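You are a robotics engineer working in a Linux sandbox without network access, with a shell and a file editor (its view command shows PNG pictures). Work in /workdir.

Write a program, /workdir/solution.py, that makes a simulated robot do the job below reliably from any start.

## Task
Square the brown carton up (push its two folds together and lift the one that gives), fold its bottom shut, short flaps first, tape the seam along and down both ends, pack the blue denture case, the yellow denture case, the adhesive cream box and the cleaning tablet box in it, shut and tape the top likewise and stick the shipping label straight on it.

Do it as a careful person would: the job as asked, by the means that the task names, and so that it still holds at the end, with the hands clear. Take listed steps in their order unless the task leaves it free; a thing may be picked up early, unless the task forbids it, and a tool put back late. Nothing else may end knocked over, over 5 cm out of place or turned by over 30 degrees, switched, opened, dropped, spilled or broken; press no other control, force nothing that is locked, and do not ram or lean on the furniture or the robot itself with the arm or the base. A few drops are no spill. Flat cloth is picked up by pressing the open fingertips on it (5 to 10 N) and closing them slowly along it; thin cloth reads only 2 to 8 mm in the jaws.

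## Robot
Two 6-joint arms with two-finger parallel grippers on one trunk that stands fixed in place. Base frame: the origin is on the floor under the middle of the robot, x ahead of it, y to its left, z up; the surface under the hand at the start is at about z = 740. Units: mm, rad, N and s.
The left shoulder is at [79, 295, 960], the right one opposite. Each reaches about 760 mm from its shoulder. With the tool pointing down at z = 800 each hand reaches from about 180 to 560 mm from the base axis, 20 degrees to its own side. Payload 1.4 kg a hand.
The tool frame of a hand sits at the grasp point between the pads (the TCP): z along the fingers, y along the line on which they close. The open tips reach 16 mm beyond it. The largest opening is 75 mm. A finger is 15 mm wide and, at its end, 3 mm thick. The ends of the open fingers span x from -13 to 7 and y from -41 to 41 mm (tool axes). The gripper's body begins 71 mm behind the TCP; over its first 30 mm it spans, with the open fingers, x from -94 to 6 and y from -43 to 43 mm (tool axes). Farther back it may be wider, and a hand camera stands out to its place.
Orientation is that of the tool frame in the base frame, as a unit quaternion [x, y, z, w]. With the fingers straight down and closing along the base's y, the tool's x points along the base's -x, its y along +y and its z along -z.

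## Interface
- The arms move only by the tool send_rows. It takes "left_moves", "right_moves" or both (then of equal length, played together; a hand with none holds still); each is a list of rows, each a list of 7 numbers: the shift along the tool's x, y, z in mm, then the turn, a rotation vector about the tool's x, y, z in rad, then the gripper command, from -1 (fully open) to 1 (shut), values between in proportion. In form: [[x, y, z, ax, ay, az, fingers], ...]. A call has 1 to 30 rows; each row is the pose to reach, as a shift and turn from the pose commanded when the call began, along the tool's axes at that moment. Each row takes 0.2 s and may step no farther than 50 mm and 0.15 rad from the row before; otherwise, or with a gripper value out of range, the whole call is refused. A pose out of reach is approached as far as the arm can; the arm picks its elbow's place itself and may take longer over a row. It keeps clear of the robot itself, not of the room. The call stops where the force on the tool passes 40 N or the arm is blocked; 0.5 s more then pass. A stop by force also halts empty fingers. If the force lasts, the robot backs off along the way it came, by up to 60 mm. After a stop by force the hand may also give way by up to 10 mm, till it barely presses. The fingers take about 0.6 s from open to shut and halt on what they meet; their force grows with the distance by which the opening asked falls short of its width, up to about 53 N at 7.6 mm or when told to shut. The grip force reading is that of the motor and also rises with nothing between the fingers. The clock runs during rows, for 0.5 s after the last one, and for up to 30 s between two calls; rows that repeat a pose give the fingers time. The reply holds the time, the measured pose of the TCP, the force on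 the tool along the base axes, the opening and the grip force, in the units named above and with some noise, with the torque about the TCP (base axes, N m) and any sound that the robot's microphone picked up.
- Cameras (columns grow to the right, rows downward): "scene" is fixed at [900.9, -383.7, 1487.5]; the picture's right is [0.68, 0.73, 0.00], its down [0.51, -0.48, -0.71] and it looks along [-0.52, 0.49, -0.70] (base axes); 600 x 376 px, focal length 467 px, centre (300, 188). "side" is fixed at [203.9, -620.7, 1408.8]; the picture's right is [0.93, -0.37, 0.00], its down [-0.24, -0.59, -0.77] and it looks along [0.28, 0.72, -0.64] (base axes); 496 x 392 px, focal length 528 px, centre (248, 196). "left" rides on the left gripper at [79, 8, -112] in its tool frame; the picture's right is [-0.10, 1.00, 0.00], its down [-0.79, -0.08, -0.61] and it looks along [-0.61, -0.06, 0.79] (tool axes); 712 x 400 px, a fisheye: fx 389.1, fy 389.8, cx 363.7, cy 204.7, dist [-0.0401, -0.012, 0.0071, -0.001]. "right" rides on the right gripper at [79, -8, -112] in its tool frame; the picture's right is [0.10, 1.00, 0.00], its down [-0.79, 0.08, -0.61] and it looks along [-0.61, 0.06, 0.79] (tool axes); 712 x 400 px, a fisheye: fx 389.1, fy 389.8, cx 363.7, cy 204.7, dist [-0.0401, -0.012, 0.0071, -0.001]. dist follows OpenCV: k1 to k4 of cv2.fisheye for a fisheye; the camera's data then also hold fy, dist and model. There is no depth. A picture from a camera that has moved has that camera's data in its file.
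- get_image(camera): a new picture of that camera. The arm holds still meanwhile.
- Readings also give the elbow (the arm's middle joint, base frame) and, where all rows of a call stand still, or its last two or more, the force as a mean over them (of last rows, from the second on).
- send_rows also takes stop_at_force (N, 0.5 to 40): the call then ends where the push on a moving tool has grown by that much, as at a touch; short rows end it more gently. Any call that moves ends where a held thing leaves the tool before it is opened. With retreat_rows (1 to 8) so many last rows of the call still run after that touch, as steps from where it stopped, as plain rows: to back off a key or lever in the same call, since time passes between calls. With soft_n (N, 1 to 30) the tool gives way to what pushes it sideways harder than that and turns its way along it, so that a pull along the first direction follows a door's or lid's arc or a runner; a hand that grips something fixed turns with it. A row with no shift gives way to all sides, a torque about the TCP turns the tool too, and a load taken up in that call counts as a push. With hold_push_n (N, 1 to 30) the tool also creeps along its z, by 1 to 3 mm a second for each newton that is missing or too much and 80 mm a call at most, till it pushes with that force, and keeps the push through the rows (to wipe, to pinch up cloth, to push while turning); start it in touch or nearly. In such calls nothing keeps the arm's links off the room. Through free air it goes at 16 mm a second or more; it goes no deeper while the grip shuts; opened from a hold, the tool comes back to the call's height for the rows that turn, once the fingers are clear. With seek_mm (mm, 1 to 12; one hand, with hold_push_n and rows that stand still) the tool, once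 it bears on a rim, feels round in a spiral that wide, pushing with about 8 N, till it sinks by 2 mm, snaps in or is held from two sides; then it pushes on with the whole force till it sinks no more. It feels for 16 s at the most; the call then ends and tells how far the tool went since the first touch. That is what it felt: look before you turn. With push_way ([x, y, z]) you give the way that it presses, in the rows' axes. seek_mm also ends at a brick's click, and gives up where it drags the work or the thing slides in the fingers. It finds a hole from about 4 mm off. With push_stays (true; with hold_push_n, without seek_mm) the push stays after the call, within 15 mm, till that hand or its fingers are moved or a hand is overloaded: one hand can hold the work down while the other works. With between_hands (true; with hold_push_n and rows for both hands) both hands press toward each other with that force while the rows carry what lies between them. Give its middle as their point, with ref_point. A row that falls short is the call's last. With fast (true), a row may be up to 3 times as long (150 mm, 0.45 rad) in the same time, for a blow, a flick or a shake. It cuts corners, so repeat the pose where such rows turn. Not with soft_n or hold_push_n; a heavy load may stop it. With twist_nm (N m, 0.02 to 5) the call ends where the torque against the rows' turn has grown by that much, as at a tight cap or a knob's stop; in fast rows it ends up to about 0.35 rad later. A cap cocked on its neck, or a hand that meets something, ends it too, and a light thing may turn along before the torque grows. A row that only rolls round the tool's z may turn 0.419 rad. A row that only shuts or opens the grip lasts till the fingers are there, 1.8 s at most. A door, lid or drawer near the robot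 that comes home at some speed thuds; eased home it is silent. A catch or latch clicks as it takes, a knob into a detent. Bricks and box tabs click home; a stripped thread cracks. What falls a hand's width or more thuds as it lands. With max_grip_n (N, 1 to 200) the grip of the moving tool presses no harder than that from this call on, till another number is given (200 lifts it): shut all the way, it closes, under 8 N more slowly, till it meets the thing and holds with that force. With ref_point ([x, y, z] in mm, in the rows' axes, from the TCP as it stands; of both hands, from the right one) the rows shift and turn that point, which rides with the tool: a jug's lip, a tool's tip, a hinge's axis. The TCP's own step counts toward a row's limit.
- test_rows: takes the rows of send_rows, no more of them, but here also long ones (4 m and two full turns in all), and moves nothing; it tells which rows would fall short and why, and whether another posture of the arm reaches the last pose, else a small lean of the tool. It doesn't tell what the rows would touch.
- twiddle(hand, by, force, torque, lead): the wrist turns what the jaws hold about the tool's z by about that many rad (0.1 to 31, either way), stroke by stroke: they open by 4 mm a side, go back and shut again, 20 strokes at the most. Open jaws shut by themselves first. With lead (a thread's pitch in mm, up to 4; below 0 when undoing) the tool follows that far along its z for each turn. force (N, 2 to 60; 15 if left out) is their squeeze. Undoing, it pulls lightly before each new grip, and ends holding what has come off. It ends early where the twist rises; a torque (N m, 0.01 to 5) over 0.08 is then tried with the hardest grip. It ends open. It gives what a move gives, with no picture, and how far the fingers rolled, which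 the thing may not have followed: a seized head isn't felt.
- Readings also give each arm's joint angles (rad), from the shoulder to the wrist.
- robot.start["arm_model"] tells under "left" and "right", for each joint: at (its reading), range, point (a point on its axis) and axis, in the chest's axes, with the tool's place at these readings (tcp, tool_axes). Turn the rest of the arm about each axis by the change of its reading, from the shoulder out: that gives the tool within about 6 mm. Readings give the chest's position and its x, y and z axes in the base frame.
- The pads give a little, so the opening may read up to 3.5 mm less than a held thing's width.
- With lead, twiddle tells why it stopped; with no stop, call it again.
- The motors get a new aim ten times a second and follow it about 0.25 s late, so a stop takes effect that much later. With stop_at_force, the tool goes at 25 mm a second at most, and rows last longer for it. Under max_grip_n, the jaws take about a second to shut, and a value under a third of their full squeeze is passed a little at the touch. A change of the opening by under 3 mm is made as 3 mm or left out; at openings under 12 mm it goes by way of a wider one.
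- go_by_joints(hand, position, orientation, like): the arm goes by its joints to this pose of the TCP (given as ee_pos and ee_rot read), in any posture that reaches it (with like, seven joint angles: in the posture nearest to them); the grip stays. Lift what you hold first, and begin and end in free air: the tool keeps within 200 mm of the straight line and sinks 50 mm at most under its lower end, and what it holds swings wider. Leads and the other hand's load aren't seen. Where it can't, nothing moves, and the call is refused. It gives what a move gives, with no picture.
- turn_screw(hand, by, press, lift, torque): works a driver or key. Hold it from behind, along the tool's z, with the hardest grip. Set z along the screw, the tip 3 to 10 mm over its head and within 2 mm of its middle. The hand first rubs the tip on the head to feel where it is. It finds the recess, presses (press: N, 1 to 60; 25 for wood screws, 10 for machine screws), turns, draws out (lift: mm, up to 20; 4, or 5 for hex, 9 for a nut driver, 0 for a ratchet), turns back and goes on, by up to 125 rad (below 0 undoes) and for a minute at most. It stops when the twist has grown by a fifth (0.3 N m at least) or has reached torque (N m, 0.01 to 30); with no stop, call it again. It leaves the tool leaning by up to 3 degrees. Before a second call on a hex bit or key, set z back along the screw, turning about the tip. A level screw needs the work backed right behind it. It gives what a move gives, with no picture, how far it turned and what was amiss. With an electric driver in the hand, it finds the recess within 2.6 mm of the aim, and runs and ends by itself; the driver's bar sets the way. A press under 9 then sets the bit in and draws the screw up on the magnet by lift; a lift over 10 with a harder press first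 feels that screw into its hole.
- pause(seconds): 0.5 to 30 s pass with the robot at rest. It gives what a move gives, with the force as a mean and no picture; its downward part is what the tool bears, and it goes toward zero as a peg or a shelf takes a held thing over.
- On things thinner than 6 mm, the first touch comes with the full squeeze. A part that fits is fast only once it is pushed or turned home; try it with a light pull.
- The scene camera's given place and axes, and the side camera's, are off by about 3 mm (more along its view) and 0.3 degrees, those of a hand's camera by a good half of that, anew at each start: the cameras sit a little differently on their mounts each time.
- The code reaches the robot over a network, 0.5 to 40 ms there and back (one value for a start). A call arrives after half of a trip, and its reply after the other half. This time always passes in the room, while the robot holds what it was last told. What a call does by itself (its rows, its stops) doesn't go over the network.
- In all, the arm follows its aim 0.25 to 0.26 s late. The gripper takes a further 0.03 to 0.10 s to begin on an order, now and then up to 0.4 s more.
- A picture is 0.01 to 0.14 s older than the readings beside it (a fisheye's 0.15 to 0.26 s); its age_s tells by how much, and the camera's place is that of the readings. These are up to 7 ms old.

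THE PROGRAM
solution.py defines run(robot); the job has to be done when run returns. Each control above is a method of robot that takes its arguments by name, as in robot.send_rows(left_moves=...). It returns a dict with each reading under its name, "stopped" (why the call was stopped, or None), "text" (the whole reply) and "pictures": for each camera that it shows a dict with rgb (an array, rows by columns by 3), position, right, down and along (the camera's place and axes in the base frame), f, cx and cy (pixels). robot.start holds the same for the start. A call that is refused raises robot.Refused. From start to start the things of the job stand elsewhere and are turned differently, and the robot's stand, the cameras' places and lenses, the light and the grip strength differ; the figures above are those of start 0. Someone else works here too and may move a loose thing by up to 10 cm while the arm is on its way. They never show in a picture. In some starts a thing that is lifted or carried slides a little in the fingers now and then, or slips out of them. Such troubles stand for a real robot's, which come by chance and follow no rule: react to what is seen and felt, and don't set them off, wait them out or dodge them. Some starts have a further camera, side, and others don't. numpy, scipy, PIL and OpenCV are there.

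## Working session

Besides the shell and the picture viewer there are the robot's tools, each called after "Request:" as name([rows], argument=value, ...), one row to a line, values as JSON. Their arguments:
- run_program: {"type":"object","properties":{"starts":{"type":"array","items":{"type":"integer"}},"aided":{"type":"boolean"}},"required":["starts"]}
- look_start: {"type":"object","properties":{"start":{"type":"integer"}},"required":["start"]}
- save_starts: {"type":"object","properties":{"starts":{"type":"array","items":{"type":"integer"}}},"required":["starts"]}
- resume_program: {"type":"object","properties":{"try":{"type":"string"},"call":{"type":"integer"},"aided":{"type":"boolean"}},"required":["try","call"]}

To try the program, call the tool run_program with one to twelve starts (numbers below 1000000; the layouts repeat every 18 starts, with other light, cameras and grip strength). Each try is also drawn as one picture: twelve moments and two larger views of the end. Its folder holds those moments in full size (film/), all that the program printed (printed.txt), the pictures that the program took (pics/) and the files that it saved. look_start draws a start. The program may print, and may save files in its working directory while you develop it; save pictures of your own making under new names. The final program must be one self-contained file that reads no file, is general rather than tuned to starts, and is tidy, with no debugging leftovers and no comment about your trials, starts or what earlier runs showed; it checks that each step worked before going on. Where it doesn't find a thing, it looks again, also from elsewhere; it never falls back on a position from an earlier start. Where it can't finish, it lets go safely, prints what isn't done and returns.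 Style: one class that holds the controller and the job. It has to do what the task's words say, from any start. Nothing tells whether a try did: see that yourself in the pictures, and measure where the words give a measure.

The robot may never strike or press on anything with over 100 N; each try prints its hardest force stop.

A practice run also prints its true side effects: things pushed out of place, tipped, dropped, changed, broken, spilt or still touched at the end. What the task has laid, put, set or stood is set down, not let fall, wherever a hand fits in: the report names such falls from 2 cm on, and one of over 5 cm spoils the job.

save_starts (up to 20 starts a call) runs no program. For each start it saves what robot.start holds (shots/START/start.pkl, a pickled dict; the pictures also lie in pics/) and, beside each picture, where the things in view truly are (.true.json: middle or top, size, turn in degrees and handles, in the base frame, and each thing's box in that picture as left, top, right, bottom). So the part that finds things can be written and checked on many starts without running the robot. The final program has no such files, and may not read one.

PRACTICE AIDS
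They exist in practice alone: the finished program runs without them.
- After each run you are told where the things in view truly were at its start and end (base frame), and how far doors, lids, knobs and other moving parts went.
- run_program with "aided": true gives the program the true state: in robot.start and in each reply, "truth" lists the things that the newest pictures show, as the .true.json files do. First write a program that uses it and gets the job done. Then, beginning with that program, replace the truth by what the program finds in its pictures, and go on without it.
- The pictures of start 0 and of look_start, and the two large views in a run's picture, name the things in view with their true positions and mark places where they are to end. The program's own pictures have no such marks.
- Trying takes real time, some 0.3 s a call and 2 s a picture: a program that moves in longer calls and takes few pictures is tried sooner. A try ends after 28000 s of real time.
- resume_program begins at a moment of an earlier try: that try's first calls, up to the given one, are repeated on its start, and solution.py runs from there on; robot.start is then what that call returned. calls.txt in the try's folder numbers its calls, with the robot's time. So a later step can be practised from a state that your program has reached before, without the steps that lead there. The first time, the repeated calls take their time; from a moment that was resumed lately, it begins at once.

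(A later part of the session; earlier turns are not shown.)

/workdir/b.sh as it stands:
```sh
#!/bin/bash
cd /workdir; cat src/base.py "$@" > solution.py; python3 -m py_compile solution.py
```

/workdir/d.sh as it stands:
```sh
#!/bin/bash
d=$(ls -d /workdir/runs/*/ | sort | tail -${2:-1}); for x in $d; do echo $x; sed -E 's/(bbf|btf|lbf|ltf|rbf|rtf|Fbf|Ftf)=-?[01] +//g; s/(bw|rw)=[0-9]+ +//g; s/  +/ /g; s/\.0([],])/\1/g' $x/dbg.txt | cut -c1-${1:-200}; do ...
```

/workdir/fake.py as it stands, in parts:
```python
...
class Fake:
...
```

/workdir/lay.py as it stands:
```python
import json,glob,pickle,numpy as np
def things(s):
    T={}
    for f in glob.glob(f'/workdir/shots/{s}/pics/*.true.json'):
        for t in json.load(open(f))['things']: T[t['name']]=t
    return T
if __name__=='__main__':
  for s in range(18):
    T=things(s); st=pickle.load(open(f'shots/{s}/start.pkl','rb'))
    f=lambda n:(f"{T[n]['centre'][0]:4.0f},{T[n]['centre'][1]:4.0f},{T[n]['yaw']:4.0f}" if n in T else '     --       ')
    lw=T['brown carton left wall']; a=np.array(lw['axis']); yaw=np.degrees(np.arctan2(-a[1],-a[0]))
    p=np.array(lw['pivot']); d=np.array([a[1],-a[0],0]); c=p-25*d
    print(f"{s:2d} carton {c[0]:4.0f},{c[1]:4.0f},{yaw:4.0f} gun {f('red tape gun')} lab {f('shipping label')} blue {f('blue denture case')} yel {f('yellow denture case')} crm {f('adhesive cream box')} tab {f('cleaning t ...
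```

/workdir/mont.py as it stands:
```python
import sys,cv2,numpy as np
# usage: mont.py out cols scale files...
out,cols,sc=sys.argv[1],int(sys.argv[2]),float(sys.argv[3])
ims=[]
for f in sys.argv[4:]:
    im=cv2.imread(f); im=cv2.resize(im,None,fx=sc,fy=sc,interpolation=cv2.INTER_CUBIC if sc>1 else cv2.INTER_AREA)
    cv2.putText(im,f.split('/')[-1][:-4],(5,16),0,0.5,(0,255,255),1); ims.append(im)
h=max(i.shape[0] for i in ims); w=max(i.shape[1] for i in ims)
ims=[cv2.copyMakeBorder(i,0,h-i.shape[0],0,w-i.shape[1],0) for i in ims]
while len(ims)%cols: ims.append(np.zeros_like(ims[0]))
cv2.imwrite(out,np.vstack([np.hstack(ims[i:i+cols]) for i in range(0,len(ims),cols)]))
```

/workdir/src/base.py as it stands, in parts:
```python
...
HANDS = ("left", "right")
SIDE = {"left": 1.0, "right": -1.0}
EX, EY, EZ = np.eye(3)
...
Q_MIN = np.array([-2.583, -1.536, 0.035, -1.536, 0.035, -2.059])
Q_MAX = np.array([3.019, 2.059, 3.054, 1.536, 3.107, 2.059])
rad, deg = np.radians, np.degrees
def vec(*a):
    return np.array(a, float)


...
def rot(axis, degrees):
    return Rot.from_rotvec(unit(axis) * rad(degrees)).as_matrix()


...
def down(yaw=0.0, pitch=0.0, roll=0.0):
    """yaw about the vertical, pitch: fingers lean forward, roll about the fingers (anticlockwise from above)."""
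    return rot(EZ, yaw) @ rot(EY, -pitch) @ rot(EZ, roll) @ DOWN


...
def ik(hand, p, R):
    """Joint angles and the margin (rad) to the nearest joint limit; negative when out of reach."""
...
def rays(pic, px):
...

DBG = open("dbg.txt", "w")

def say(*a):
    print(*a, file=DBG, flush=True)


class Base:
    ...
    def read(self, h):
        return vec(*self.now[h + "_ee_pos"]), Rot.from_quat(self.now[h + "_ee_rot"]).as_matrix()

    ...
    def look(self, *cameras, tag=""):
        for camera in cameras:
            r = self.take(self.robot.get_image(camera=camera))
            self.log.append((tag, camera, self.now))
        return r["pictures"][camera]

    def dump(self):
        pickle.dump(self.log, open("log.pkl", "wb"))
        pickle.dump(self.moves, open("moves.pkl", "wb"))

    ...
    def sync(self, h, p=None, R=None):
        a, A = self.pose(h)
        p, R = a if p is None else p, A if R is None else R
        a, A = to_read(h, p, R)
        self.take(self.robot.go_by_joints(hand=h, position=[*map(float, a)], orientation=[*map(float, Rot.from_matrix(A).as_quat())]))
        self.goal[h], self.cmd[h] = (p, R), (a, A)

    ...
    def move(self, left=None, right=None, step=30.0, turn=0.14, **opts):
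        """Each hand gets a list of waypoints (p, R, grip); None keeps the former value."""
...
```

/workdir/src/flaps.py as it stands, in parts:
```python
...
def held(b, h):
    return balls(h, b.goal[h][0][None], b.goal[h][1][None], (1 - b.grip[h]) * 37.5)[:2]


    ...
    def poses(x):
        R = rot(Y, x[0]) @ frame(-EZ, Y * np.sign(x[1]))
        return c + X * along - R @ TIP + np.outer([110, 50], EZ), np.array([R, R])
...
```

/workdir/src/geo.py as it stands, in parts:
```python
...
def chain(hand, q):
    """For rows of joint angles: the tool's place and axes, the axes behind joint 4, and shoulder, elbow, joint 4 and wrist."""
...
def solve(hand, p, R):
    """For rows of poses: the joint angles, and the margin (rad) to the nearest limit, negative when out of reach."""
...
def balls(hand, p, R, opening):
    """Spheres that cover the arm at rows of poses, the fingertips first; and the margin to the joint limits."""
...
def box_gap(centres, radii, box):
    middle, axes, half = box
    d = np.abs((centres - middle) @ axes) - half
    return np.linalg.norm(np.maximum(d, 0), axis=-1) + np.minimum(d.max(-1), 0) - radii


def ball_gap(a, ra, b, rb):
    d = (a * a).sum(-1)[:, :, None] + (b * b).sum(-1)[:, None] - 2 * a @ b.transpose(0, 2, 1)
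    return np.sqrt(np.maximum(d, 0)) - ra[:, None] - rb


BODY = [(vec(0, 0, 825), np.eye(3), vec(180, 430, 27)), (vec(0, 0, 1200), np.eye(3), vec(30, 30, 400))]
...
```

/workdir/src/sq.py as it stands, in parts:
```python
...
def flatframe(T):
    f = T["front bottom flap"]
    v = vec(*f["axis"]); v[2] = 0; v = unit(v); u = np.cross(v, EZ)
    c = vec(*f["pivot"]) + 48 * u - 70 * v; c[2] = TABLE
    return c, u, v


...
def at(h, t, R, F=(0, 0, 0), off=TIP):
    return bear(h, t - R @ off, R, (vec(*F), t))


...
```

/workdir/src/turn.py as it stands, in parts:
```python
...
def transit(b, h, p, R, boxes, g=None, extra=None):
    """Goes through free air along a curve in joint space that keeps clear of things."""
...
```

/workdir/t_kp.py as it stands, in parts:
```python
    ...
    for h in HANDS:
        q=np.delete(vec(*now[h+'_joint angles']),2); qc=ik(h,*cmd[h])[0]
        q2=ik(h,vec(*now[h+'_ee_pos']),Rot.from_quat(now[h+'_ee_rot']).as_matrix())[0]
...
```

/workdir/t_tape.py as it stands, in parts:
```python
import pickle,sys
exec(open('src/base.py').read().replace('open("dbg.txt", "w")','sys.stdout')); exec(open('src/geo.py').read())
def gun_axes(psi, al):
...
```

View /workdir/v/m.png

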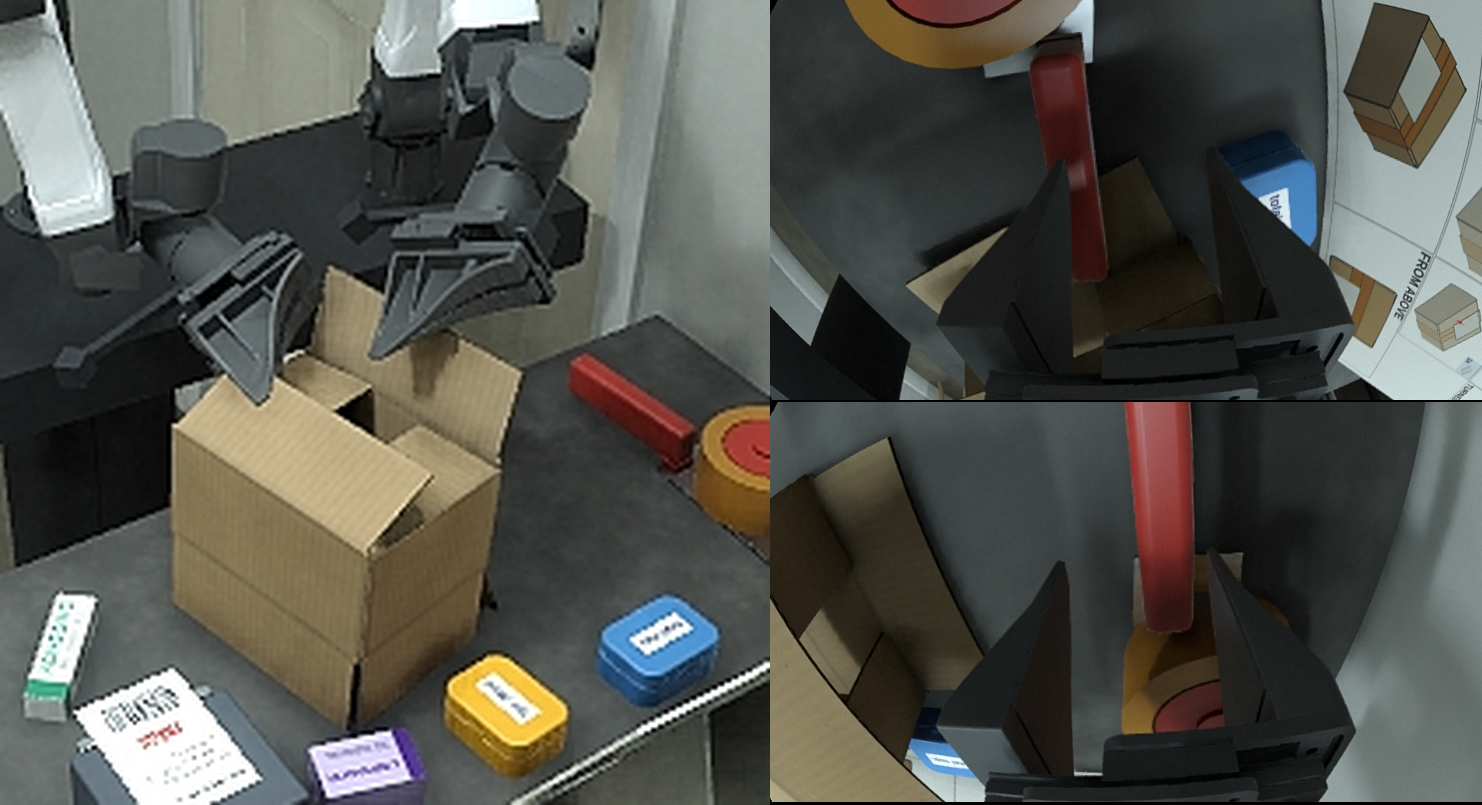

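```bash
cd /workdir
cat t_cal.py | head -70; cat t_cal2.py | head -50; wc -l t_rect.py
```

```text
import sys; sys.path.insert(0,'src')
from base import *
from scipy.optimize import least_squares
from scipy.ndimage import map_coordinates, gaussian_filter
def moved(pic,x,about):
    D=Rot.from_rotvec(x[3:]).as_matrix(); p=dict(pic)
    p['position']=about+D@(pic['position']-about)+x[:3]
    for k in('right','down','along'): p[k]=D@pic[k]
    return p
def brown(rgb):
    f=rgb.astype(float)+4; s=f.sum(2)
    a=(f[...,0]-f[...,2])/s; g=(f[...,1]-f[...,2])/np.maximum(f[...,0]-f[...,2],1)
    return (a>0.07)&(a<0.26)&(g>0.45)&(g<0.9)&(s>200)
def flatframe(T):
    lw,bw,rw=[T['brown carton '+n+' wall'] for n in('left','back','right')]
    v=vec(*lw['centre'])-vec(*bw['pivot']); v[2]=0; v=unit(v); u=np.cross(v,EZ)
    c=(vec(*lw['pivot'])+vec(*rw['pivot'])+vec(*lw['centre'])+vec(*rw['centre']))/4; c[2]=0
    return c,u,v
def outline(c,u,v):
    segs=[]
    for s in(-1,1):
        segs+=[((s*118,-160,752),(s*118,20,752),(s,0)),((s*116,30,748),(s*116,160,746),(s,0)),((s*50,-164,750),(s*116,-164,750),(0,-1)),((s*50,164,744),(s*116,164,744),(0,1))]
    segs+=[((-44,-166,750),(44,-166,750),(0,-1)),((-44,166,745),(44,166,745),(0,1))]
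    P=[];N=[]
    for a,b,n in segs:
        for t in np.linspace(0.05,.95,int(np.linalg.norm(vec(*a)-b)/5)):
            p=vec(*a)*(1-t)+vec(*b)*t; P.append(c+u*p[0]+v*p[1]+EZ*p[2]); N.append(u*n[0]+v*n[1])
    return np.array(P),np.array(N)
def fit(pic,P,N,about,grip):
    m=gaussian_filter(brown(pic['rgb']).astype(float),0.8); x=np.zeros(6); H,W=m.shape
    for rng in(45,30,15,8,4,3):
        p=moved(pic,x,about); u=project(p,P); T=np.cross(N,EZ); t=project(p,P+T)-u; n=np.stack([t[:,1],-t[:,0]],1); n/=np.linalg.norm(n,axis=1)[:,None]
        n*=np.sign(((project(p,P+N)-u)*n).sum(1))[:,None]
        ks=np.arange(-rng,rng+.1,.5); S=u[:,None]+ks[None,:,None]*n[:,None]
        val=map_coordinates(m,[S[...,1],S[...,0]],order=1); g=map_coordinates(grip,[S[...,1],S[...,0]],order=0,cval=1)
        tg=np.full(len(P),np.nan)
        for i in range(len(P)):
            j=np.where((val[i,:-1]>=.5)&(val[i,1:]<.5))[0]
            if len(j):
                j=j[-1]
                if g[i,j]==0: tg[i]=ks[j]+.5*(val[i,j]-.5)/(val[i,j]-val[i,j+1])
        ok=np.isfinite(tg); tgt=u+tg[:,None]*n
        f=least_squares(lambda y:np.r_[((project(moved(pic,y,about),P[ok])-tgt[ok])*n[ok]).sum(1),y[:3]/10,y[3:]*5],x,loss='cauchy',f_scale=rng/4); x=f.x
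    return x,ok.sum(),np.median(abs(f.fun))
def handpose(pic,h,s):
    st=pickle.load(open(f'shots/{s}/start.pkl','rb')); p0=st['pictures'][h]; p=vec(*st[h+'_ee_pos']); R=Rot.from_quat(st[h+'_ee_rot']).as_matrix()
    C=lambda c:np.column_stack([c['right'],c['down'],c['along']])
    D=Rot.from_matrix(C(pic)@C(p0).T).as_matrix()
    return pic['position']+D@(p-p0['position']),D@R
if __name__=='__main__':
  out=[]
  for run in sys.argv[1:]:
    log=pickle.load(open(f'runs/{run}/log.pkl','rb')); T={}
    for _,_,r in log: T.update({t['name']:t for t in r['truth']})
    P,N=outline(*flatframe(T)); vis=[]
    for h in HANDS:
        L=[r for _,c,r in log if c==h]
        mx=np.max([r['pictures'][h]['rgb'].max(2) for r in L],0); bm=np.mean([brown(r['pictures'][h]['rgb']) for r in L],0)
        sd=np.std([r['pictures'][h]['rgb'].astype(float).mean(2) for r in L],0)
        grip=cv2.dilate(((bm==0)&(np.arange(400)[:,None]>130)).astype(np.uint8),np.ones((9,9))).astype(float)
        for r in L:
            pic=r['pictures'][h]; p,R=handpose(pic,h,int(run.split('start')[1]))
            x,n,e=fit(pic,P,N,p,grip)
            q=ik(h,p,R)[0]; qt=ik(h,p+x[:3],Rot.from_rotvec(x[3:]).as_matrix()@R)[0]
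            print(run,h[0],n,'%.2f'%e,'dp',x[:3].round(1),'dr',deg(x[3:]).round(1),'tool',deg(R.T@x[3:]).round(1),'dq',deg(qt-q).round(1),'q',deg(q).round())
            out.append((run,h,q,x,n,e))
            im=pic['rgb'][...,::-1].copy()
            for a in project(moved(pic,x,p),P): cv2.circle(im,tuple(int(round(v)) for v in a),1,(0,0,255),-1)
            vis.append(im)
  pickle.dump(out,open('cal.pkl','wb'))
from t_cal import *
def corr(pic,P,N,grip,rng):
    f=pic['rgb'].astype(float); m=gaussian_filter(brown(pic['rgb']).astype(float),0.8); rb=gaussian_filter(f[...,0]-f[...,2],0.7)
    u=project(pic,P); T=np.cross(N,EZ); t=project(pic,P+T)-u; n=np.stack([t[:,1],-t[:,0]],1); n/=np.linalg.norm(n,axis=1)[:,None]
    n*=np.sign(((project(pic,P+N)-u)*n).sum(1))[:,None]
    ks=np.arange(-rng,rng+.1,.5); S=u[:,None]+ks[None,:,None]*n[:,None]
    val=map_coordinates(m,[S[...,1],S[...,0]],order=1); g=map_coordinates(grip,[S[...,1],S[...,0]],order=0,cval=1)
    tg=np.full(len(P),np.nan)
    for i in range(len(P)):
        j=np.where((val[i,:-1]>=.5)&(val[i,1:]<.5))[0]
        if len(j):
            j=j[-1]
            if g[i,j]==0: tg[i]=ks[j]+.5*(val[i,j]-.5)/(val[i,j]-val[i,j+1])
    ok=np.isfinite(tg)
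    return ok,(u+tg[:,None]*n)[ok],n[ok]
def grav(h,q):
    p,R,pts=fk(h,q); s=SIDE[h]; B=rot(EZ,-s*deg(q[0])); r=B[:,0]
    cs=[(pts[0]+pts[1])/2,(pts[1]+pts[2])/2,pts[3]+R[:,2]*40]; ms=[1.2,1.0,1.4]
    t=[sum(m*((c-pts[j])@r) for c,m in zip(cs[j:],ms[j:]))*9.81e-3 for j in range(3)]
    return np.array(t+[1.0*9.81e-3*np.cross(R[:,2]*70,-EZ)@(R@rot(EZ,s*deg(q[5]))@EX)])
def campose(pic,h,q,p,R,x,mode):
    dq=x[:6].copy(); g=grav(h,q)
    if mode>=1: dq[1:5]+=x[12:16]*g
    p1,R1,_=fk(h,q+rad(dq)); p0,R0,_=fk(h,q)
    C=np.column_stack([pic['right'],pic['down'],pic['along']]); Ct=Rot.from_rotvec(rad(x[9:12])).as_matrix()@R0.T@C
    o=dict(pic); o['position']=p1+R1@(R0.T@(pic['position']-p0)+x[6:9]); o['right'],o['down'],o['along']=(R1@Ct).T
    return o,p1-p0,deg(rotvec(R1@R0.T))
for run in sys.argv[1:]:
    log=pickle.load(open(f'runs/{run}/log.pkl','rb')); T={}
    for _,_,r in log: T.update({t['name']:t for t in r['truth']})
    P,N=outline(*flatframe(T))
    for h in HANDS:
        L=[r['pictures'][h] for _,c,r in log if c==h]
        bm=np.mean([brown(r['rgb']) for r in L],0)
        grip=cv2.dilate(((bm==0)&(np.arange(400)[:,None]>130)).astype(np.uint8),np.ones((9,9))).astype(float)
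        V=[]
        for pic in L:
            p,R=handpose(pic,h,int(run.split('start')[1])); V.append((pic,h,ik(h,p,R)[0],p,R))
        x=np.zeros(18); x[:6]=(-2,3,-3.5,4,-1,-1)
        for mode,rngs in((0,(25,10,4)),(1,(4,3))):
          for rng in rngs:
            C=[corr(campose(*v,x,mode)[0],P,N,grip,rng) for v in V]
            def res(y,per=False):
                r=[((project(campose(*v,y,mode)[0],(P+N*y[16]+EZ*y[17])[ok])-t)*n).sum(1) for v,(ok,t,n) in zip(V,C)]
                return r if per else np.r_[np.concatenate(r)/4,y[6:9]/1.7,y[9:12]/.17,y[12:16]/3,y[:6]/5,y[16:]/1]
            f=least_squares(res,x,loss='cauchy',f_scale=rng/8); x=f.x
          print(run,h,mode,'dq',x[:6].round(1),'mount',x[6:12].round(1),'g',x[12:],'med px',np.array([np.median(abs(r)) for r in res(x,True)]).round(1))
          E=np.array([np.r_[campose(*v,x,mode)[1:]] for v in V]); print('    mean',E.mean(0),'sd',E.std(0))
34 t_rect.py
```

```bash
cd /workdir && cat > e14.py <<'E'

CAM = {h: (vec(79, 8 * SIDE[h], -112), vec(-0.61, -0.06 * SIDE[h], 0.79)) for h in HANDS}


def run(robot):
    b = Base(robot)
    b.look("scene")
    c, u, v = flatframe(b.truth)
    yaw = deg(np.arctan2(u[1], u[0]))
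    G = rot(EZ, yaw)
    boxes = [(c + v * 860 + EZ * 460, G, vec(2000, 500, 1000)), (c + u * 400 + EZ * 130, G, vec(150, 400, 140)), (c, G, vec(600, 600, 85))]
    rng = np.random.default_rng(1)
    park = {h: (c * (0, 1, 0) * 0.5 + vec(300, 400 * SIDE[h] - 100, 1020), down(0, 25)) for h in HANDS}
    for h, o in (HANDS[::-1], HANDS):
        transit(b, o, *park[o], boxes, 1)
        q = rng.uniform(Q_MIN + 0.12, Q_MAX - 0.12, (400000, 6))
        q[:, 0] = rng.uniform(-0.4, 1.4, len(q))
        p, R = chain(h, q)[:2]
        eye = p + R @ CAM[h][0]
        d = c - eye; n = np.linalg.norm(d, axis=1)
        ax = R @ rot(EY, 6) @ CAM[h][1]
        ok = (n > 230) & (n < 400) & ((d * ax).sum(1) / n > np.cos(rad(12))) & (-d[:, 2] / n > 0.55) & (p[:, 0] > 230)
        q, p, R = q[ok], p[ok], R[ok]
        cs, rs, m = balls(h, p, R, 0)
        g = np.min([box_gap(cs, rs, B).min(1) for B in boxes + BODY] + [ball_gap(cs, rs, *held(b, o)).min((1, 2))], 0)
        ok = (g > 35) & (m > 0.1)
        q, p, R = q[ok], p[ok], R[ok]
        pick = [0]
        for _ in range(21):
            pick.append(np.min([np.linalg.norm((q - q[i]) * (2, 2, 2, 1.5, 1.5, 1), axis=1) for i in pick], 0).argmax())
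        say(h, len(q))
        now = ik(h, *b.goal[h])[0]
        while pick:
            i = min(pick, key=lambda i: np.abs(q[i] - now).max()); pick.remove(i); now = q[i]
            if not transit(b, h, p[i], R[i], boxes, 1):
                b.sync(h)
            b.move(**{h: [(None,)] * 2})
            b.look(h, tag=b.cmd[h])
    b.dump()
E
./b.sh src/geo.py src/sq.py src/turn.py src/fold.py src/flaps.py e14.py; cat > f2.py <<'E'
import sys,solution as S, fake, json
S.DBG=sys.stdout
S.Base.show = S.Base.angles = S.Base.dump = lambda *a, **k: None
T=json.load(open('shots/5/pics/000_scene.true.json'))
S.run(fake.Fake({"left": (S.vec(330, 300, 1000), S.down()), "right": (S.vec(300, -300, 1000), S.down(0,20))},T if isinstance(T,list) else T['things']))
E
time python3 f2.py | cut -c1-130 | head -30
```

```text
transit left -1 [26. 32. 37. 42. 48. 53. 59. 64. 69. 75. 80. 79. 75. 72. 69. 67. 64. 61. 59. 57. 55.]
right 103
transit right -2 [48. 47. 46. 45. 43. 42. 40. 39. 38. 37. 36. 35. 35. 35. 35. 36. 37. 38. 39. 41. 42.]
transit right -1 [83. 88. 91. 95. 96. 93. 90. 87. 84. 81. 78. 75. 72. 68. 62. 56. 51. 46. 41. 37. 32.]
transit right -1 [32. 37. 41. 45. 50. 55. 60. 66. 71. 70. 69. 69. 68. 68. 67. 67. 67. 67. 67. 67. 62.]
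transit right -1 [54. 53. 51. 50. 49. 49. 49. 49. 49. 49. 50. 51. 52. 54. 56. 54. 49. 45. 41. 37. 33.]
transit right -2 [33. 38. 44. 50. 56. 58. 57. 56. 54. 53. 52. 50. 49. 48. 47. 45. 44. 43. 42. 41. 40.]
left 206
transit left -2 [37. 36. 36. 36. 36. 36. 36. 36. 36. 37. 37. 37. 37. 38. 38. 39. 39. 40. 41. 42. 44.]
transit left -4 [39. 40. 40. 40. 40. 40. 39. 39. 39. 39. 39. 39. 38. 38. 38. 38. 38. 38. 38. 38. 38.]
transit left -1 [38. 45. 47. 45. 44. 42. 41. 39. 38. 37. 36. 35. 35. 34. 34. 34. 34. 35. 36. 37. 38.]
transit left -3 [38. 41. 42. 43. 43. 43. 42. 42. 41. 39. 38. 37. 37. 36. 36. 37. 38. 40. 43. 46. 49.]
transit left -3 [49. 47. 45. 43. 42. 42. 42. 43. 44. 43. 42. 41. 41. 41. 40. 40. 40. 40. 40. 39. 39.]
real	0m13.263s
user	0m12.596s
sys	0m0.737s
```

Request:
run_program(starts=[5,0,9], aided=true)

```text
start 5: the program ran to its end; ended at 195 s after 136 calls; force stops 0; side effects: none; picture: runs/034_start5/film.png
truly, at the start (base frame, mm): blue denture case middle [568.0, 219.0, 758.0], turned -82.0 degrees; brown carton inside top [348.0, 178.0, 813.0], turned -86.0 degrees; yellow denture case middle [569.0, 84.0, 758.0], turned 11.0 degrees; adhesive cream box middle [366.0, -171.0, 752.0], turned 144.0 degrees; cleaning tablet box middle [573.0, -31.0, 757.0], turned -102.0 degrees; shipping label middle [530.0, -160.0, 815.0], turned -86.0 degrees; brown carton left bottom flap middle [308.0, 200.0, 748.0], turned to 0.0 degrees (shut 90.0, open 0.0); brown carton left wall middle [388.0, 206.0, 748.0], turned to 2.0 degrees (shut 90.0, open 0.0); brown carton front bottom flap middle [306.0, 175.0, 742.0], turned to 0.0 degrees (shut 90.0, open 0.0); brown carton left top flap middle [468.0, 211.0, 748.0], turned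 to 0.0 degrees (shut 90.0, open 0.0); brown carton front top flap middle [474.0, 187.0, 742.0], turned to 0.0 degrees (shut 90.0, open 0.0); brown carton back bottom flap middle [316.0, 35.0, 751.0], turned to 0.0 degrees (shut 90.0, open 0.0); brown carton back wall middle [400.0, 41.0, 751.0], turned to 178.0 degrees (shut 90.0, open 0.0); red tape gun middle [418.0, 395.0, 769.0], turned 9.0 degrees; brown carton right bottom flap middle [322.0, 10.0, 744.0], turned to -0.0 degrees (shut 90.0, open 0.0); brown carton right wall middle [402.0, 16.0, 744.0], turned to 2.0 degrees (shut 90.0, open 0.0)
truly, at the end (base frame, mm): brown carton middle [390.0, 181.0, 742.0], turned -86.0 degrees; blue denture case middle [568.0, 219.0, 758.0], turned -82.0 degrees; brown carton inside top [348.0, 178.0, 813.0], turned -86.0 degrees; yellow denture case middle [569.0, 84.0, 758.0], turned 11.0 degrees; adhesive cream box middle [366.0, -171.0, 752.0], turned 144.0 degrees; cleaning tablet box middle [573.0, -31.0, 757.0], turned -102.0 degrees; shipping label middle [530.0, -160.0, 815.0], turned -86.0 degrees; brown carton left top flap middle [468.0, 211.0, 748.0], turned to 0.0 degrees (shut 90.0, open 0.0); brown carton front top flap middle [474.0, 187.0, 742.0], turned to 0.0 degrees (shut 90.0, open 0.0); red tape gun middle [418.0, 395.0, 769.0], turned 9.0 degrees; brown carton left wall middle [388.0, 206.0, 748.0], turned to 2.0 degrees (shut 90.0, open 0.0); brown carton left bottom flap middle [308.0, 200.0, 748.0], turned to 0.0 degrees (shut 90.0, open 0.0); brown carton front bottom flap middle [306.0, 175.0, 742.0], turned to 0.0 degrees (shut 90.0, open 0.0); carton leaflet middle [718.0, 204.0, 873.0], turned -86.0 degrees; brown carton back top flap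 middle [484.0, 47.0, 751.0], turned to 0.0 degrees (shut 90.0, open 0.0); brown carton back wall middle [400.0, 41.0, 751.0], turned to 178.0 degrees (shut 90.0, open 0.0)
truly, parts that move: brown carton left bottom flap turns from 90 (shut) to 0 (open) degrees: 0 at the start, 0 to 0 on the way, 0 at the end; brown carton left wall turns from 90 (shut) to 0 (open) degrees: 2 at the start, 2 to 2 on the way, 2 at the end; brown carton front bottom flap turns from 90 (shut) to 0 (open) degrees: 0 at the start, 0 to 0 on the way, 0 at the end; brown carton left top flap turns from 90 (shut) to 0 (open) degrees: 0 at the start, 0 to 0 on the way, 0 at the end; brown carton front top flap turns from 90 (shut) to 0 (open) degrees: 0 at the start, 0 to 0 on the way, 0 at the end; brown carton back bottom flap turns from 90 (shut) to 0 (open) degrees: 0 at the start, 0 to 0 on the way, 0 at the end; brown carton back wall turns from 90 (shut) to 0 (open) degrees: 178 at the start, 178 to 178 on the way, 178 at the end; brown carton right bottom flap turns from 90 (shut) to 0 (open) degrees: -0 at the start, -0 to -0 on the way, -0 at the end

start 0: the program ran to its end; ended at 186 s after 135 calls; force stops 0; side effects: none; picture: runs/034_start0/film.png
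truly, at the start (base frame, mm): blue denture case middle [627.0, 193.0, 758.0], turned 95.0 degrees; brown carton inside top [423.0, 157.0, 813.0], turned -91.0 degrees; yellow denture case middle [643.0, 62.0, 758.0], turned -94.0 degrees; adhesive cream box middle [455.0, -222.0, 752.0], turned 178.0 degrees; cleaning tablet box middle [374.0, -121.0, 757.0], turned -22.0 degrees; shipping label middle [571.0, -196.0, 815.0], turned -91.0 degrees; brown carton left bottom flap middle [386.0, 183.0, 748.0], turned to 0.0 degrees (shut 90.0, open 0.0); brown carton front bottom flap middle [381.0, 158.0, 742.0], turned to 0.0 degrees (shut 90.0, open 0.0); brown carton right bottom flap middle [381.0, -7.0, 744.0], turned to -0.0 degrees (shut 90.0, open 0.0); brown carton back bottom flap middle [378.0, 19.0, 751.0], turned to 0.0 degrees (shut 90.0, open 0.0); brown carton left wall middle [466.0, 181.0, 748.0], turned to 2.0 degrees (shut 90.0, open 0.0); brown carton right wall middle [461.0, -9.0, 744.0], turned to 2.0 degrees (shut 90.0, open 0.0); brown carton back wall middle [462.0, 16.0, 751.0], turned to 178.0 degrees (shut 90.0, open 0.0); brown carton left top flap middle [546.0, 179.0, 748.0], turned to 0.0 degrees (shut 90.0, open 0.0); brown carton right top flap middle [541.0, -11.0, 744.0], turned to -0.0 degrees (shut 90.0, open 0.0); brown carton front top flap middle [549.0, 154.0, 742.0], turned to 0.0 degrees (shut 90.0, open 0.0)
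truly, at the end (base frame, mm): blue denture case middle [627.0, 193.0, 758.0], turned 95.0 degrees; brown carton inside top [423.0, 157.0, 813.0], turned -91.0 degrees; yellow denture case middle [643.0, 62.0, 758.0], turned -94.0 degrees; adhesive cream box middle [455.0, -222.0, 752.0], turned 178.0 degrees; cleaning tablet box middle [374.0, -121.0, 757.0], turned -22.0 degrees; shipping label middle [571.0, -196.0, 815.0], turned -91.0 degrees; brown carton back bottom flap middle [378.0, 19.0, 751.0], turned to 0.0 degrees (shut 90.0, open 0.0); brown carton right bottom flap middle [381.0, -7.0, 744.0], turned to -0.0 degrees (shut 90.0, open 0.0); brown carton back wall middle [462.0, 16.0, 751.0], turned to 178.0 degrees (shut 90.0, open 0.0); brown carton right wall middle [461.0, -9.0, 744.0], turned to 2.0 degrees (shut 90.0, open 0.0); brown carton right top flap middle [541.0, -11.0, 744.0], turned to -0.0 degrees (shut 90.0, open 0.0); brown carton back top flap middle [545.0, 14.0, 751.0], turned to 0.0 degrees (shut 90.0, open 0.0); brown carton front bottom flap middle [381.0, 158.0, 742.0], turned to 0.0 degrees (shut 90.0, open 0.0); brown carton left bottom flap middle [386.0, 183.0, 748.0], turned to 0.0 degrees (shut 90.0, open 0.0); brown carton left wall middle [466.0, 181.0, 748.0], turned to 2.0 degrees (shut 90.0, open 0.0); label feeder middle [597.0, -197.0, 777.0], turned -91.0 degrees
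truly, parts that move: brown carton left bottom flap turns from 90 (shut) to 0 (open) degrees: 0 at the start, 0 to 0 on the way, 0 at the end; brown carton front bottom flap turns from 90 (shut) to 0 (open) degrees: 0 at the start, 0 to 0 on the way, 0 at the end; brown carton right bottom flap turns from 90 (shut) to 0 (open) degrees: -0 at the start, -0 to -0 on the way, -0 at the end; brown carton back bottom flap turns from 90 (shut) to 0 (open) degrees: 0 at the start, 0 to 0 on the way, 0 at the end; brown carton left wall turns from 90 (shut) to 0 (open) degrees: 2 at the start, 2 to 2 on the way, 2 at the end; brown carton right wall turns from 90 (shut) to 0 (open) degrees: 2 at the start, 2 to 2 on the way, 2 at the end; brown carton back wall turns from 90 (shut) to 0 (open) degrees: 178 at the start, 178 to 178 on the way, 178 at the end; brown carton left top flap turns from 90 (shut) to 0 (open) degrees: 0 at the start, 0 to 0 on the way, 0 at the end

start 9: the program ran to its end; ended at 193 s after 136 calls; force stops 0; side effects: none; picture: runs/034_start9/film.png
truly, at the start (base frame, mm): blue denture case middle [650.0, 214.0, 758.0], turned 112.0 degrees; brown carton inside top [440.0, 152.0, 813.0], turned -89.0 degrees; yellow denture case middle [664.0, 67.0, 758.0], turned -92.0 degrees; adhesive cream box middle [473.0, -258.0, 752.0], turned 24.0 degrees; cleaning tablet box middle [667.0, -18.0, 757.0], turned -179.0 degrees; shipping label middle [604.0, -194.0, 815.0], turned -89.0 degrees; brown carton left bottom flap middle [402.0, 177.0, 748.0], turned to 0.0 degrees (shut 90.0, open 0.0); brown carton front bottom flap middle [398.0, 151.0, 742.0], turned to 0.0 degrees (shut 90.0, open 0.0); brown carton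 left wall middle [481.0, 178.0, 748.0], turned to 2.0 degrees (shut 90.0, open 0.0); brown carton back bottom flap middle [401.0, 12.0, 751.0], turned to 0.0 degrees (shut 90.0, open 0.0); door lever middle [118.0, 503.0, 1021.0], turned to -0.0 degrees (shut 0.0, open 40.0); brown carton right bottom flap middle [405.0, -13.0, 744.0], turned to -0.0 degrees (shut 90.0, open 0.0); brown carton back wall middle [485.0, 13.0, 751.0], turned to 178.0 degrees (shut 90.0, open 0.0); brown carton left top flap middle [561.0, 180.0, 748.0], turned to 0.0 degrees (shut 90.0, open 0.0); brown carton right wall middle [485.0, -12.0, 744.0], turned to 2.0 degrees (shut 90.0, open 0.0); brown carton front top flap middle [566.0, 155.0, 742.0], turned to 0.0 degrees (shut 90.0, open 0.0)
truly, at the end (base frame, mm): blue denture case middle [650.0, 214.0, 758.0], turned 112.0 degrees; brown carton inside top [440.0, 152.0, 813.0], turned -89.0 degrees; yellow denture case middle [664.0, 67.0, 758.0], turned -92.0 degrees; adhesive cream box middle [473.0, -258.0, 752.0], turned 24.0 degrees; cleaning tablet box middle [667.0, -18.0, 757.0], turned -179.0 degrees; shipping label middle [604.0, -194.0, 815.0], turned -89.0 degrees; brown carton front bottom flap middle [398.0, 151.0, 742.0], turned to 0.0 degrees (shut 90.0, open 0.0); brown carton left bottom flap middle [402.0, 177.0, 748.0], turned to 0.0 degrees (shut 90.0, open 0.0); brown carton back bottom flap middle [401.0, 12.0, 751.0], turned to 0.0 degrees (shut 90.0, open 0.0); brown carton right bottom flap middle [405.0, -13.0, 744.0], turned to -0.0 degrees (shut 90.0, open 0.0); brown carton left wall middle [481.0, 178.0, 748.0], turned to 2.0 degrees (shut 90.0, open 0.0); brown carton back wall middle [485.0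, 13.0, 751.0], turned to 178.0 degrees (shut 90.0, open 0.0); brown carton right wall middle [485.0, -12.0, 744.0], turned to 2.0 degrees (shut 90.0, open 0.0); brown carton left top flap middle [561.0, 180.0, 748.0], turned to 0.0 degrees (shut 90.0, open 0.0); brown carton front top flap middle [566.0, 155.0, 742.0], turned to 0.0 degrees (shut 90.0, open 0.0); brown carton back top flap middle [569.0, 15.0, 751.0], turned to 0.0 degrees (shut 90.0, open 0.0)
truly, parts that move: brown carton left bottom flap turns from 90 (shut) to 0 (open) degrees: 0 at the start, 0 to 0 on the way, 0 at the end; brown carton front bottom flap turns from 90 (shut) to 0 (open) degrees: 0 at the start, 0 to 0 on the way, 0 at the end; brown carton left wall turns from 90 (shut) to 0 (open) degrees: 2 at the start, 2 to 2 on the way, 2 at the end; brown carton back bottom flap turns from 90 (shut) to 0 (open) degrees: 0 at the start, 0 to 0 on the way, 0 at the end; door lever turns from 0 (shut) to 40 (open) degrees: -0 at the start, -0 to -0 on the way, -0 at the end; brown carton right bottom flap turns from 90 (shut) to 0 (open) degrees: -0 at the start, -0 to -0 on the way, -0 at the end; brown carton back wall turns from 90 (shut) to 0 (open) degrees: 178 at the start, 178 to 178 on the way, 178 at the end; brown carton left top flap turns from 90 (shut) to 0 (open) degrees: 0 at the start, 0 to 0 on the way, 0 at the end
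```

```bash
cd /workdir && ./d.sh 170 3 | grep -v "^transit"; python3 mont.py v/m.png 6 0.4 $(ls runs/034*/pics/*_right.png runs/034*/pics/*_left.png | head -48)
```

```text
/workdir/runs/034_start0/
right 123
left 173
/workdir/runs/034_start5/
right 103
left 206
/workdir/runs/034_start9/
right 109
left 167
```

View /workdir/v/m.png

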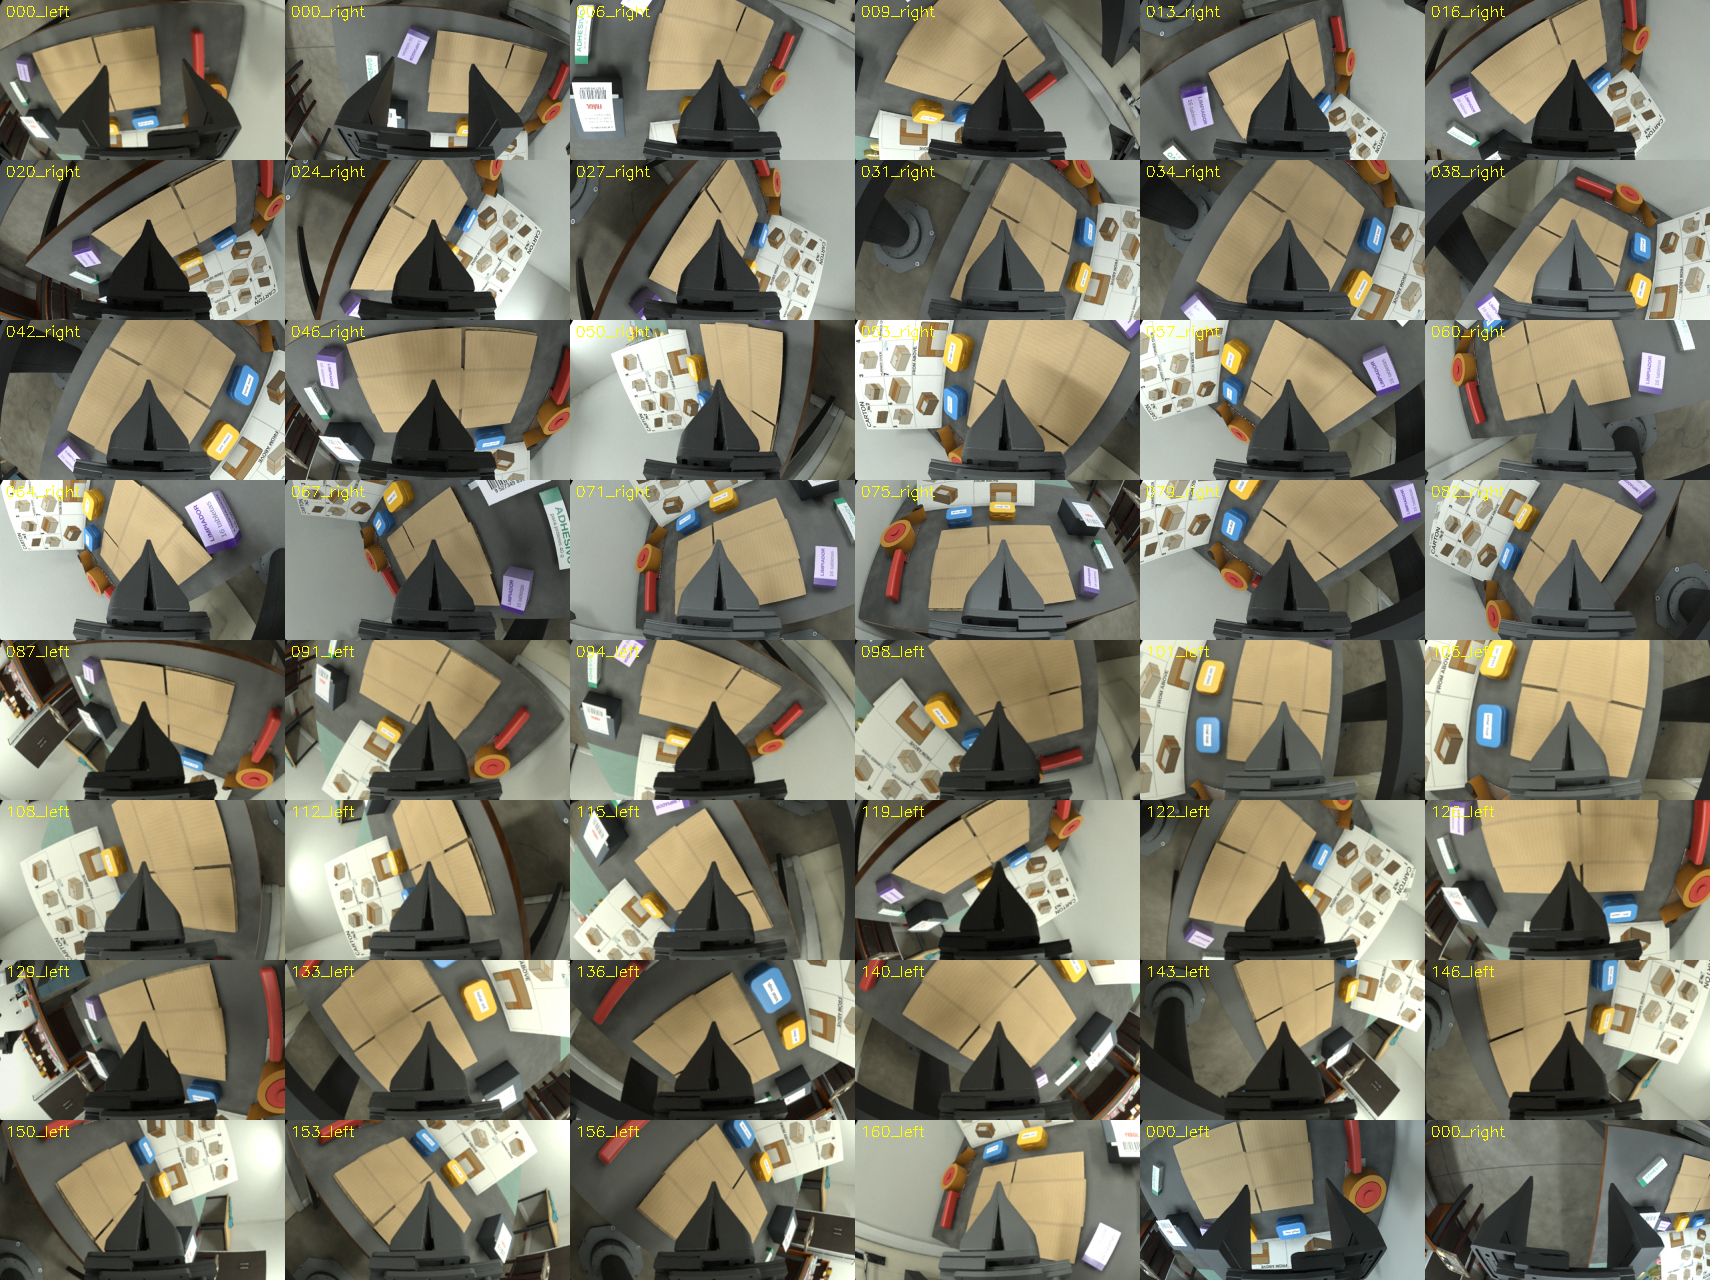

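```bash
cd /workdir && cat > t_ba.py <<'E'
import pickle,sys,time
exec(open('src/base.py').read().replace('open("dbg.txt", "w")','sys.stdout')); exec(open('src/geo.py').read())
from scipy.optimize import least_squares
import scipy.sparse as sp
from scipy.sparse.csgraph import connected_components
def load(run):
    log=pickle.load(open(f'runs/{run}/log.pkl','rb')); V=[]; T={}
    for tag,cam,r in log:
        T.update({t['name']:t for t in r['truth']})
        if cam in HANDS:
            pic=r['pictures'][cam]; p,R=vec(*r[cam+'_ee_pos']),Rot.from_quat(r[cam+'_ee_rot']).as_matrix()
            C=np.column_stack([pic['right'],pic['down'],pic['along']])
            V.append(dict(h=cam,pic=pic,p=p,R=R,q=ik(cam,p,R)[0],cmd=ik(cam,*tag)[0],t=R.T@(pic['position']-p),M=R.T@C,C=C,ja=r[cam+'_joint angles']))
    return V,T
def feats(V):
    sift=cv2.SIFT_create(1500,contrastThreshold=0.02)
    mask=np.full((400,712),255,np.uint8); cv2.fillPoly(mask,[np.array([(365,135),(385,135),(470,260),(490,320),(560,345),(560,400),(170,400),(170,340),(245,315),(265,250)])],0)
    for v in V:
        k,d=sift.detectAndCompute(cv2.cvtColor(v['pic']['rgb'],cv2.COLOR_RGB2GRAY),mask)
        v['px']=np.array([a.pt for a in k])-0.25+0.5; v['d']=np.sqrt(d/d.sum(1,keepdims=True)); v['ray']=rays(v['pic'],v['px'])@v['C']
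def match(V,poses,tol):
    off=np.r_[0,np.cumsum([len(v['px']) for v in V])]; E=[]
    for i in range(len(V)):
        for j in range(i):
            a,b=V[i],V[j]; S=a['d']@b['d'].T; m=S.argmax(1); n=np.arange(len(m)); s=np.partition(S,-2,1)[:,-2:]
            ok=(S.argmax(0)[m]==n)&(1-s[:,1]<0.64*(1-s[:,0]))
            n,m=n[ok],m[ok]; ra,rb=a['ray'][n]@poses[i][1].T,b['ray'][m]@poses[j][1].T
            base=poses[j][0]-poses[i][0]; N=np.cross(ra,rb); nn=(N*N).sum(1)+1e-9
            ta=(np.cross(base,rb)*N).sum(1)/nn; tb=(np.cross(base,ra)*N).sum(1)/nn
            ok=(np.abs(N@base)/np.sqrt(nn)<tol*(ta+tb)/2)&(ta>80)&(tb>80)&(ta<900)&(tb<900)&(nn>0.01)
            E+=list(zip(off[i]+n[ok],off[j]+m[ok]))
    E=np.array(E); n,lab=connected_components(sp.coo_matrix((np.ones(len(E)),E.T),shape=(off[-1],)*2),directed=False)
    cnt=np.bincount(lab); keep=np.where(cnt[lab]>=2)[0]; pt=np.unique(lab[keep],return_inverse=True)[1]
    return np.searchsorted(off,keep,'right')-1,pt,np.concatenate([v['ray'] for v in V])[keep]
def triang(view,pt,ray,P,C,w):
    d=np.einsum('nij,nj->ni',C[view],ray); A=(np.eye(3)-d[:,:,None]*d[:,None])*w[:,None,None]
    H=np.zeros((pt.max()+1,3,3)); g=np.zeros((pt.max()+1,3)); np.add.at(H,pt,A); np.add.at(g,pt,np.einsum('nij,nj->ni',A,P[view]))
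    X=np.linalg.solve(H+1e-9*np.eye(3),g[...,None])[...,0]; e=X[pt]-P[view]; n=np.linalg.norm(e,axis=1,keepdims=True)
    return X,(e/n-d)*390
def cams(V,dq,mount):
    P,C=np.zeros((len(V),3)),np.zeros((len(V),3,3))
    for k,h in enumerate(HANDS):
        I=[i for i,v in enumerate(V) if v['h']==h]
        p,R=chain(h,np.array([V[i]['q'] for i in I])+rad(dq[I]))[:2]
        P[I]=p+R@(V[I[0]]['t']+mount[k,:3]); C[I]=R@Rot.from_rotvec(rad(mount[k,3:])).as_matrix()@V[I[0]]['M']
    return P,C
def gn(res,x,it=4):
    for _ in range(it):
        r=res(x); J=np.column_stack([(res(x+1e-4*e)-r)*1e4 for e in np.eye(len(x))]); x=x-np.linalg.lstsq(J,r,rcond=None)[0]
    return x
if __name__=='__main__':
  for run in sys.argv[1:]:
    t=time.time(); V,T=load(run); feats(V); hi=np.array([HANDS.index(v['h']) for v in V]); n=len(V)
    x=np.zeros(24)
    model=lambda x:cams(V,x[:12].reshape(2,6)[hi]+(x[24:].reshape(n,6) if len(x)>24 else 0),x[12:24].reshape(2,6))
    for tol,scales,free in((0.12,(20,10,5),0),(0.04,(5,3),0),(0.04,(3,2,1),1),(0.01,(1,.7),1)):
        P,C=model(x); view,pt,ray=match(V,list(zip(P,C)),tol); w=np.ones(len(pt))
        if free and len(x)==24: x=np.r_[x,np.zeros(6*n)]
        for s in scales:
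            for _ in range(3): X,r=triang(view,pt,ray,*model(x),w); w=1/(1+(r*r).sum(1)/s**2)**2
            sig=np.r_[[5]*12,[2,2,2,.2,.2,.2]*2,[0.7]*(len(x)-24)]
            x=gn(lambda y:np.r_[(triang(view,pt,ray,*model(y),w)[1]*np.sqrt(w)[:,None]).ravel()/max(s,1),y/sig],x,1)
        print(run,'obs',len(pt),'pts',pt.max(),'med px',np.median(np.linalg.norm(r,axis=1)).round(2),'dq',x[:12].round(1),'mount',x[12:24].round(1),round(time.time()-t))
    print('per view inliers',np.bincount(view,w>0.3).astype(int))
    print('sd',[x[24:].reshape(n,6)[hi==k].std(0) for k in(0,1)])
    for v in V: v.pop('d')
    pickle.dump((V,x,view,pt,ray,w,X,T),open(f'v/ba_{run}.pkl','wb'))
E
timeout 550 python3 t_ba.py 034_start0 034_start5
```

```text
034_start0 obs 15425 pts 2351 med px 3.2 dq [ 0.7 -0.3  0.8  1.4  2.2 -1.7 -0.6  0.5 -0.1  2.8 -1.6  0.9] mount [ 2.8  0.6 -4.1 -0.1 -0.3 -0.  -0.2 -1.2 -1.9  0.5 -0.1  0. ] 10
034_start0 obs 14252 pts 2419 med px 1.53 dq [ 0.7 -0.1  0.8  1.4  2.3 -1.9 -0.6  0.5  0.   2.7 -1.7  1. ] mount [ 3.   0.8 -5.4 -0.2 -0.2 -0.   0.2 -1.3 -2.3  0.4 -0.1  0. ] 15
034_start0 obs 14251 pts 2420 med px 1.0 dq [ 0.8 -0.3  0.5  2.   2.3 -1.9 -0.5  0.4 -0.1  2.9 -1.5  1. ] mount [ 0.7  1.3 -2.6 -0.1 -0.1 -0.  -1.2 -0.9  0.6  0.3 -0.1  0. ] 30
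034_start0 obs 13134 pts 2380 med px 0.77 dq [ 0.7 -0.1  0.5  1.9  2.3 -2.  -0.5  0.6 -0.2  2.8 -1.5  1. ] mount [ 1.9  1.5 -5.   0.  -0.   0.  -0.4 -1.  -0.   0.4 -0.1  0. ] 41
per view inliers [ 40  37 185 190 246 236 244 195 141 145 101  97 170 199 183  97 170  85 197 142 109 323  36  92 101 130 106 110 214 144 150 102 244  60  27  65  48  39 128 225 146 141 142  74]
sd [array([0.16, 0.18, 0.21, 0.44, 0.17, 0.25]), array([0.13, 0.2 , 0.16, 0.2 , 0.14, 0.15])]
034_start5 obs 16379 pts 2378 med px 5.22 dq [-0.9  0.6  0.8  2.7 -0.5  0.6  0.   0.8 -0.3  2.5 -0.6  0.9] mount [ 0.2 -0.8 -0.7 -0.1 -0.2  0.  -2.2 -0.9  0.4  0.1 -0.   0. ] 12
034_start5 obs 15168 pts 2508 med px 2.01 dq [-1.   0.5  0.8  2.9 -0.5  0.5  0.1  0.7 -0.3  2.6 -0.6  0.9] mount [ 0.5 -1.  -0.4 -0.2 -0.3  0.  -2.6 -0.9  0.5  0.1  0.   0. ] 18
034_start5 obs 15168 pts 2503 med px 1.41 dq [-0.7  0.5  0.4  3.4 -0.3  0.7  0.2  0.4  0.1  2.5 -0.5  1. ] mount [-0.1  0.1 -1.8 -0.  -0.1  0.  -1.9 -0.4 -0.3  0.1  0.   0. ] 37
034_start5 obs 13928 pts 2524 med px 0.76 dq [-0.7  0.7  0.3  3.5 -0.3  0.8  0.2  0.5  0.3  2.4 -0.6  0.9] mount [ 1.3  0.5 -3.5 -0.  -0.1  0.  -0.9 -0.4 -1.6  0.1 -0.   0. ] 50
per view inliers [ 67 191 347 294 130  78   6 133  88  42  86  60 196 290 285 219 135  54 120 336 170 282  95 172 287 165 104 110 133 222 225 133 231  38 110 300  47  92  72  91  68  42  57  53]
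sd [array([0.19, 0.33, 0.2 , 0.36, 0.3 , 0.3 ]), array([0.18, 0.13, 0.14, 0.16, 0.11, 0.2 ])]
```

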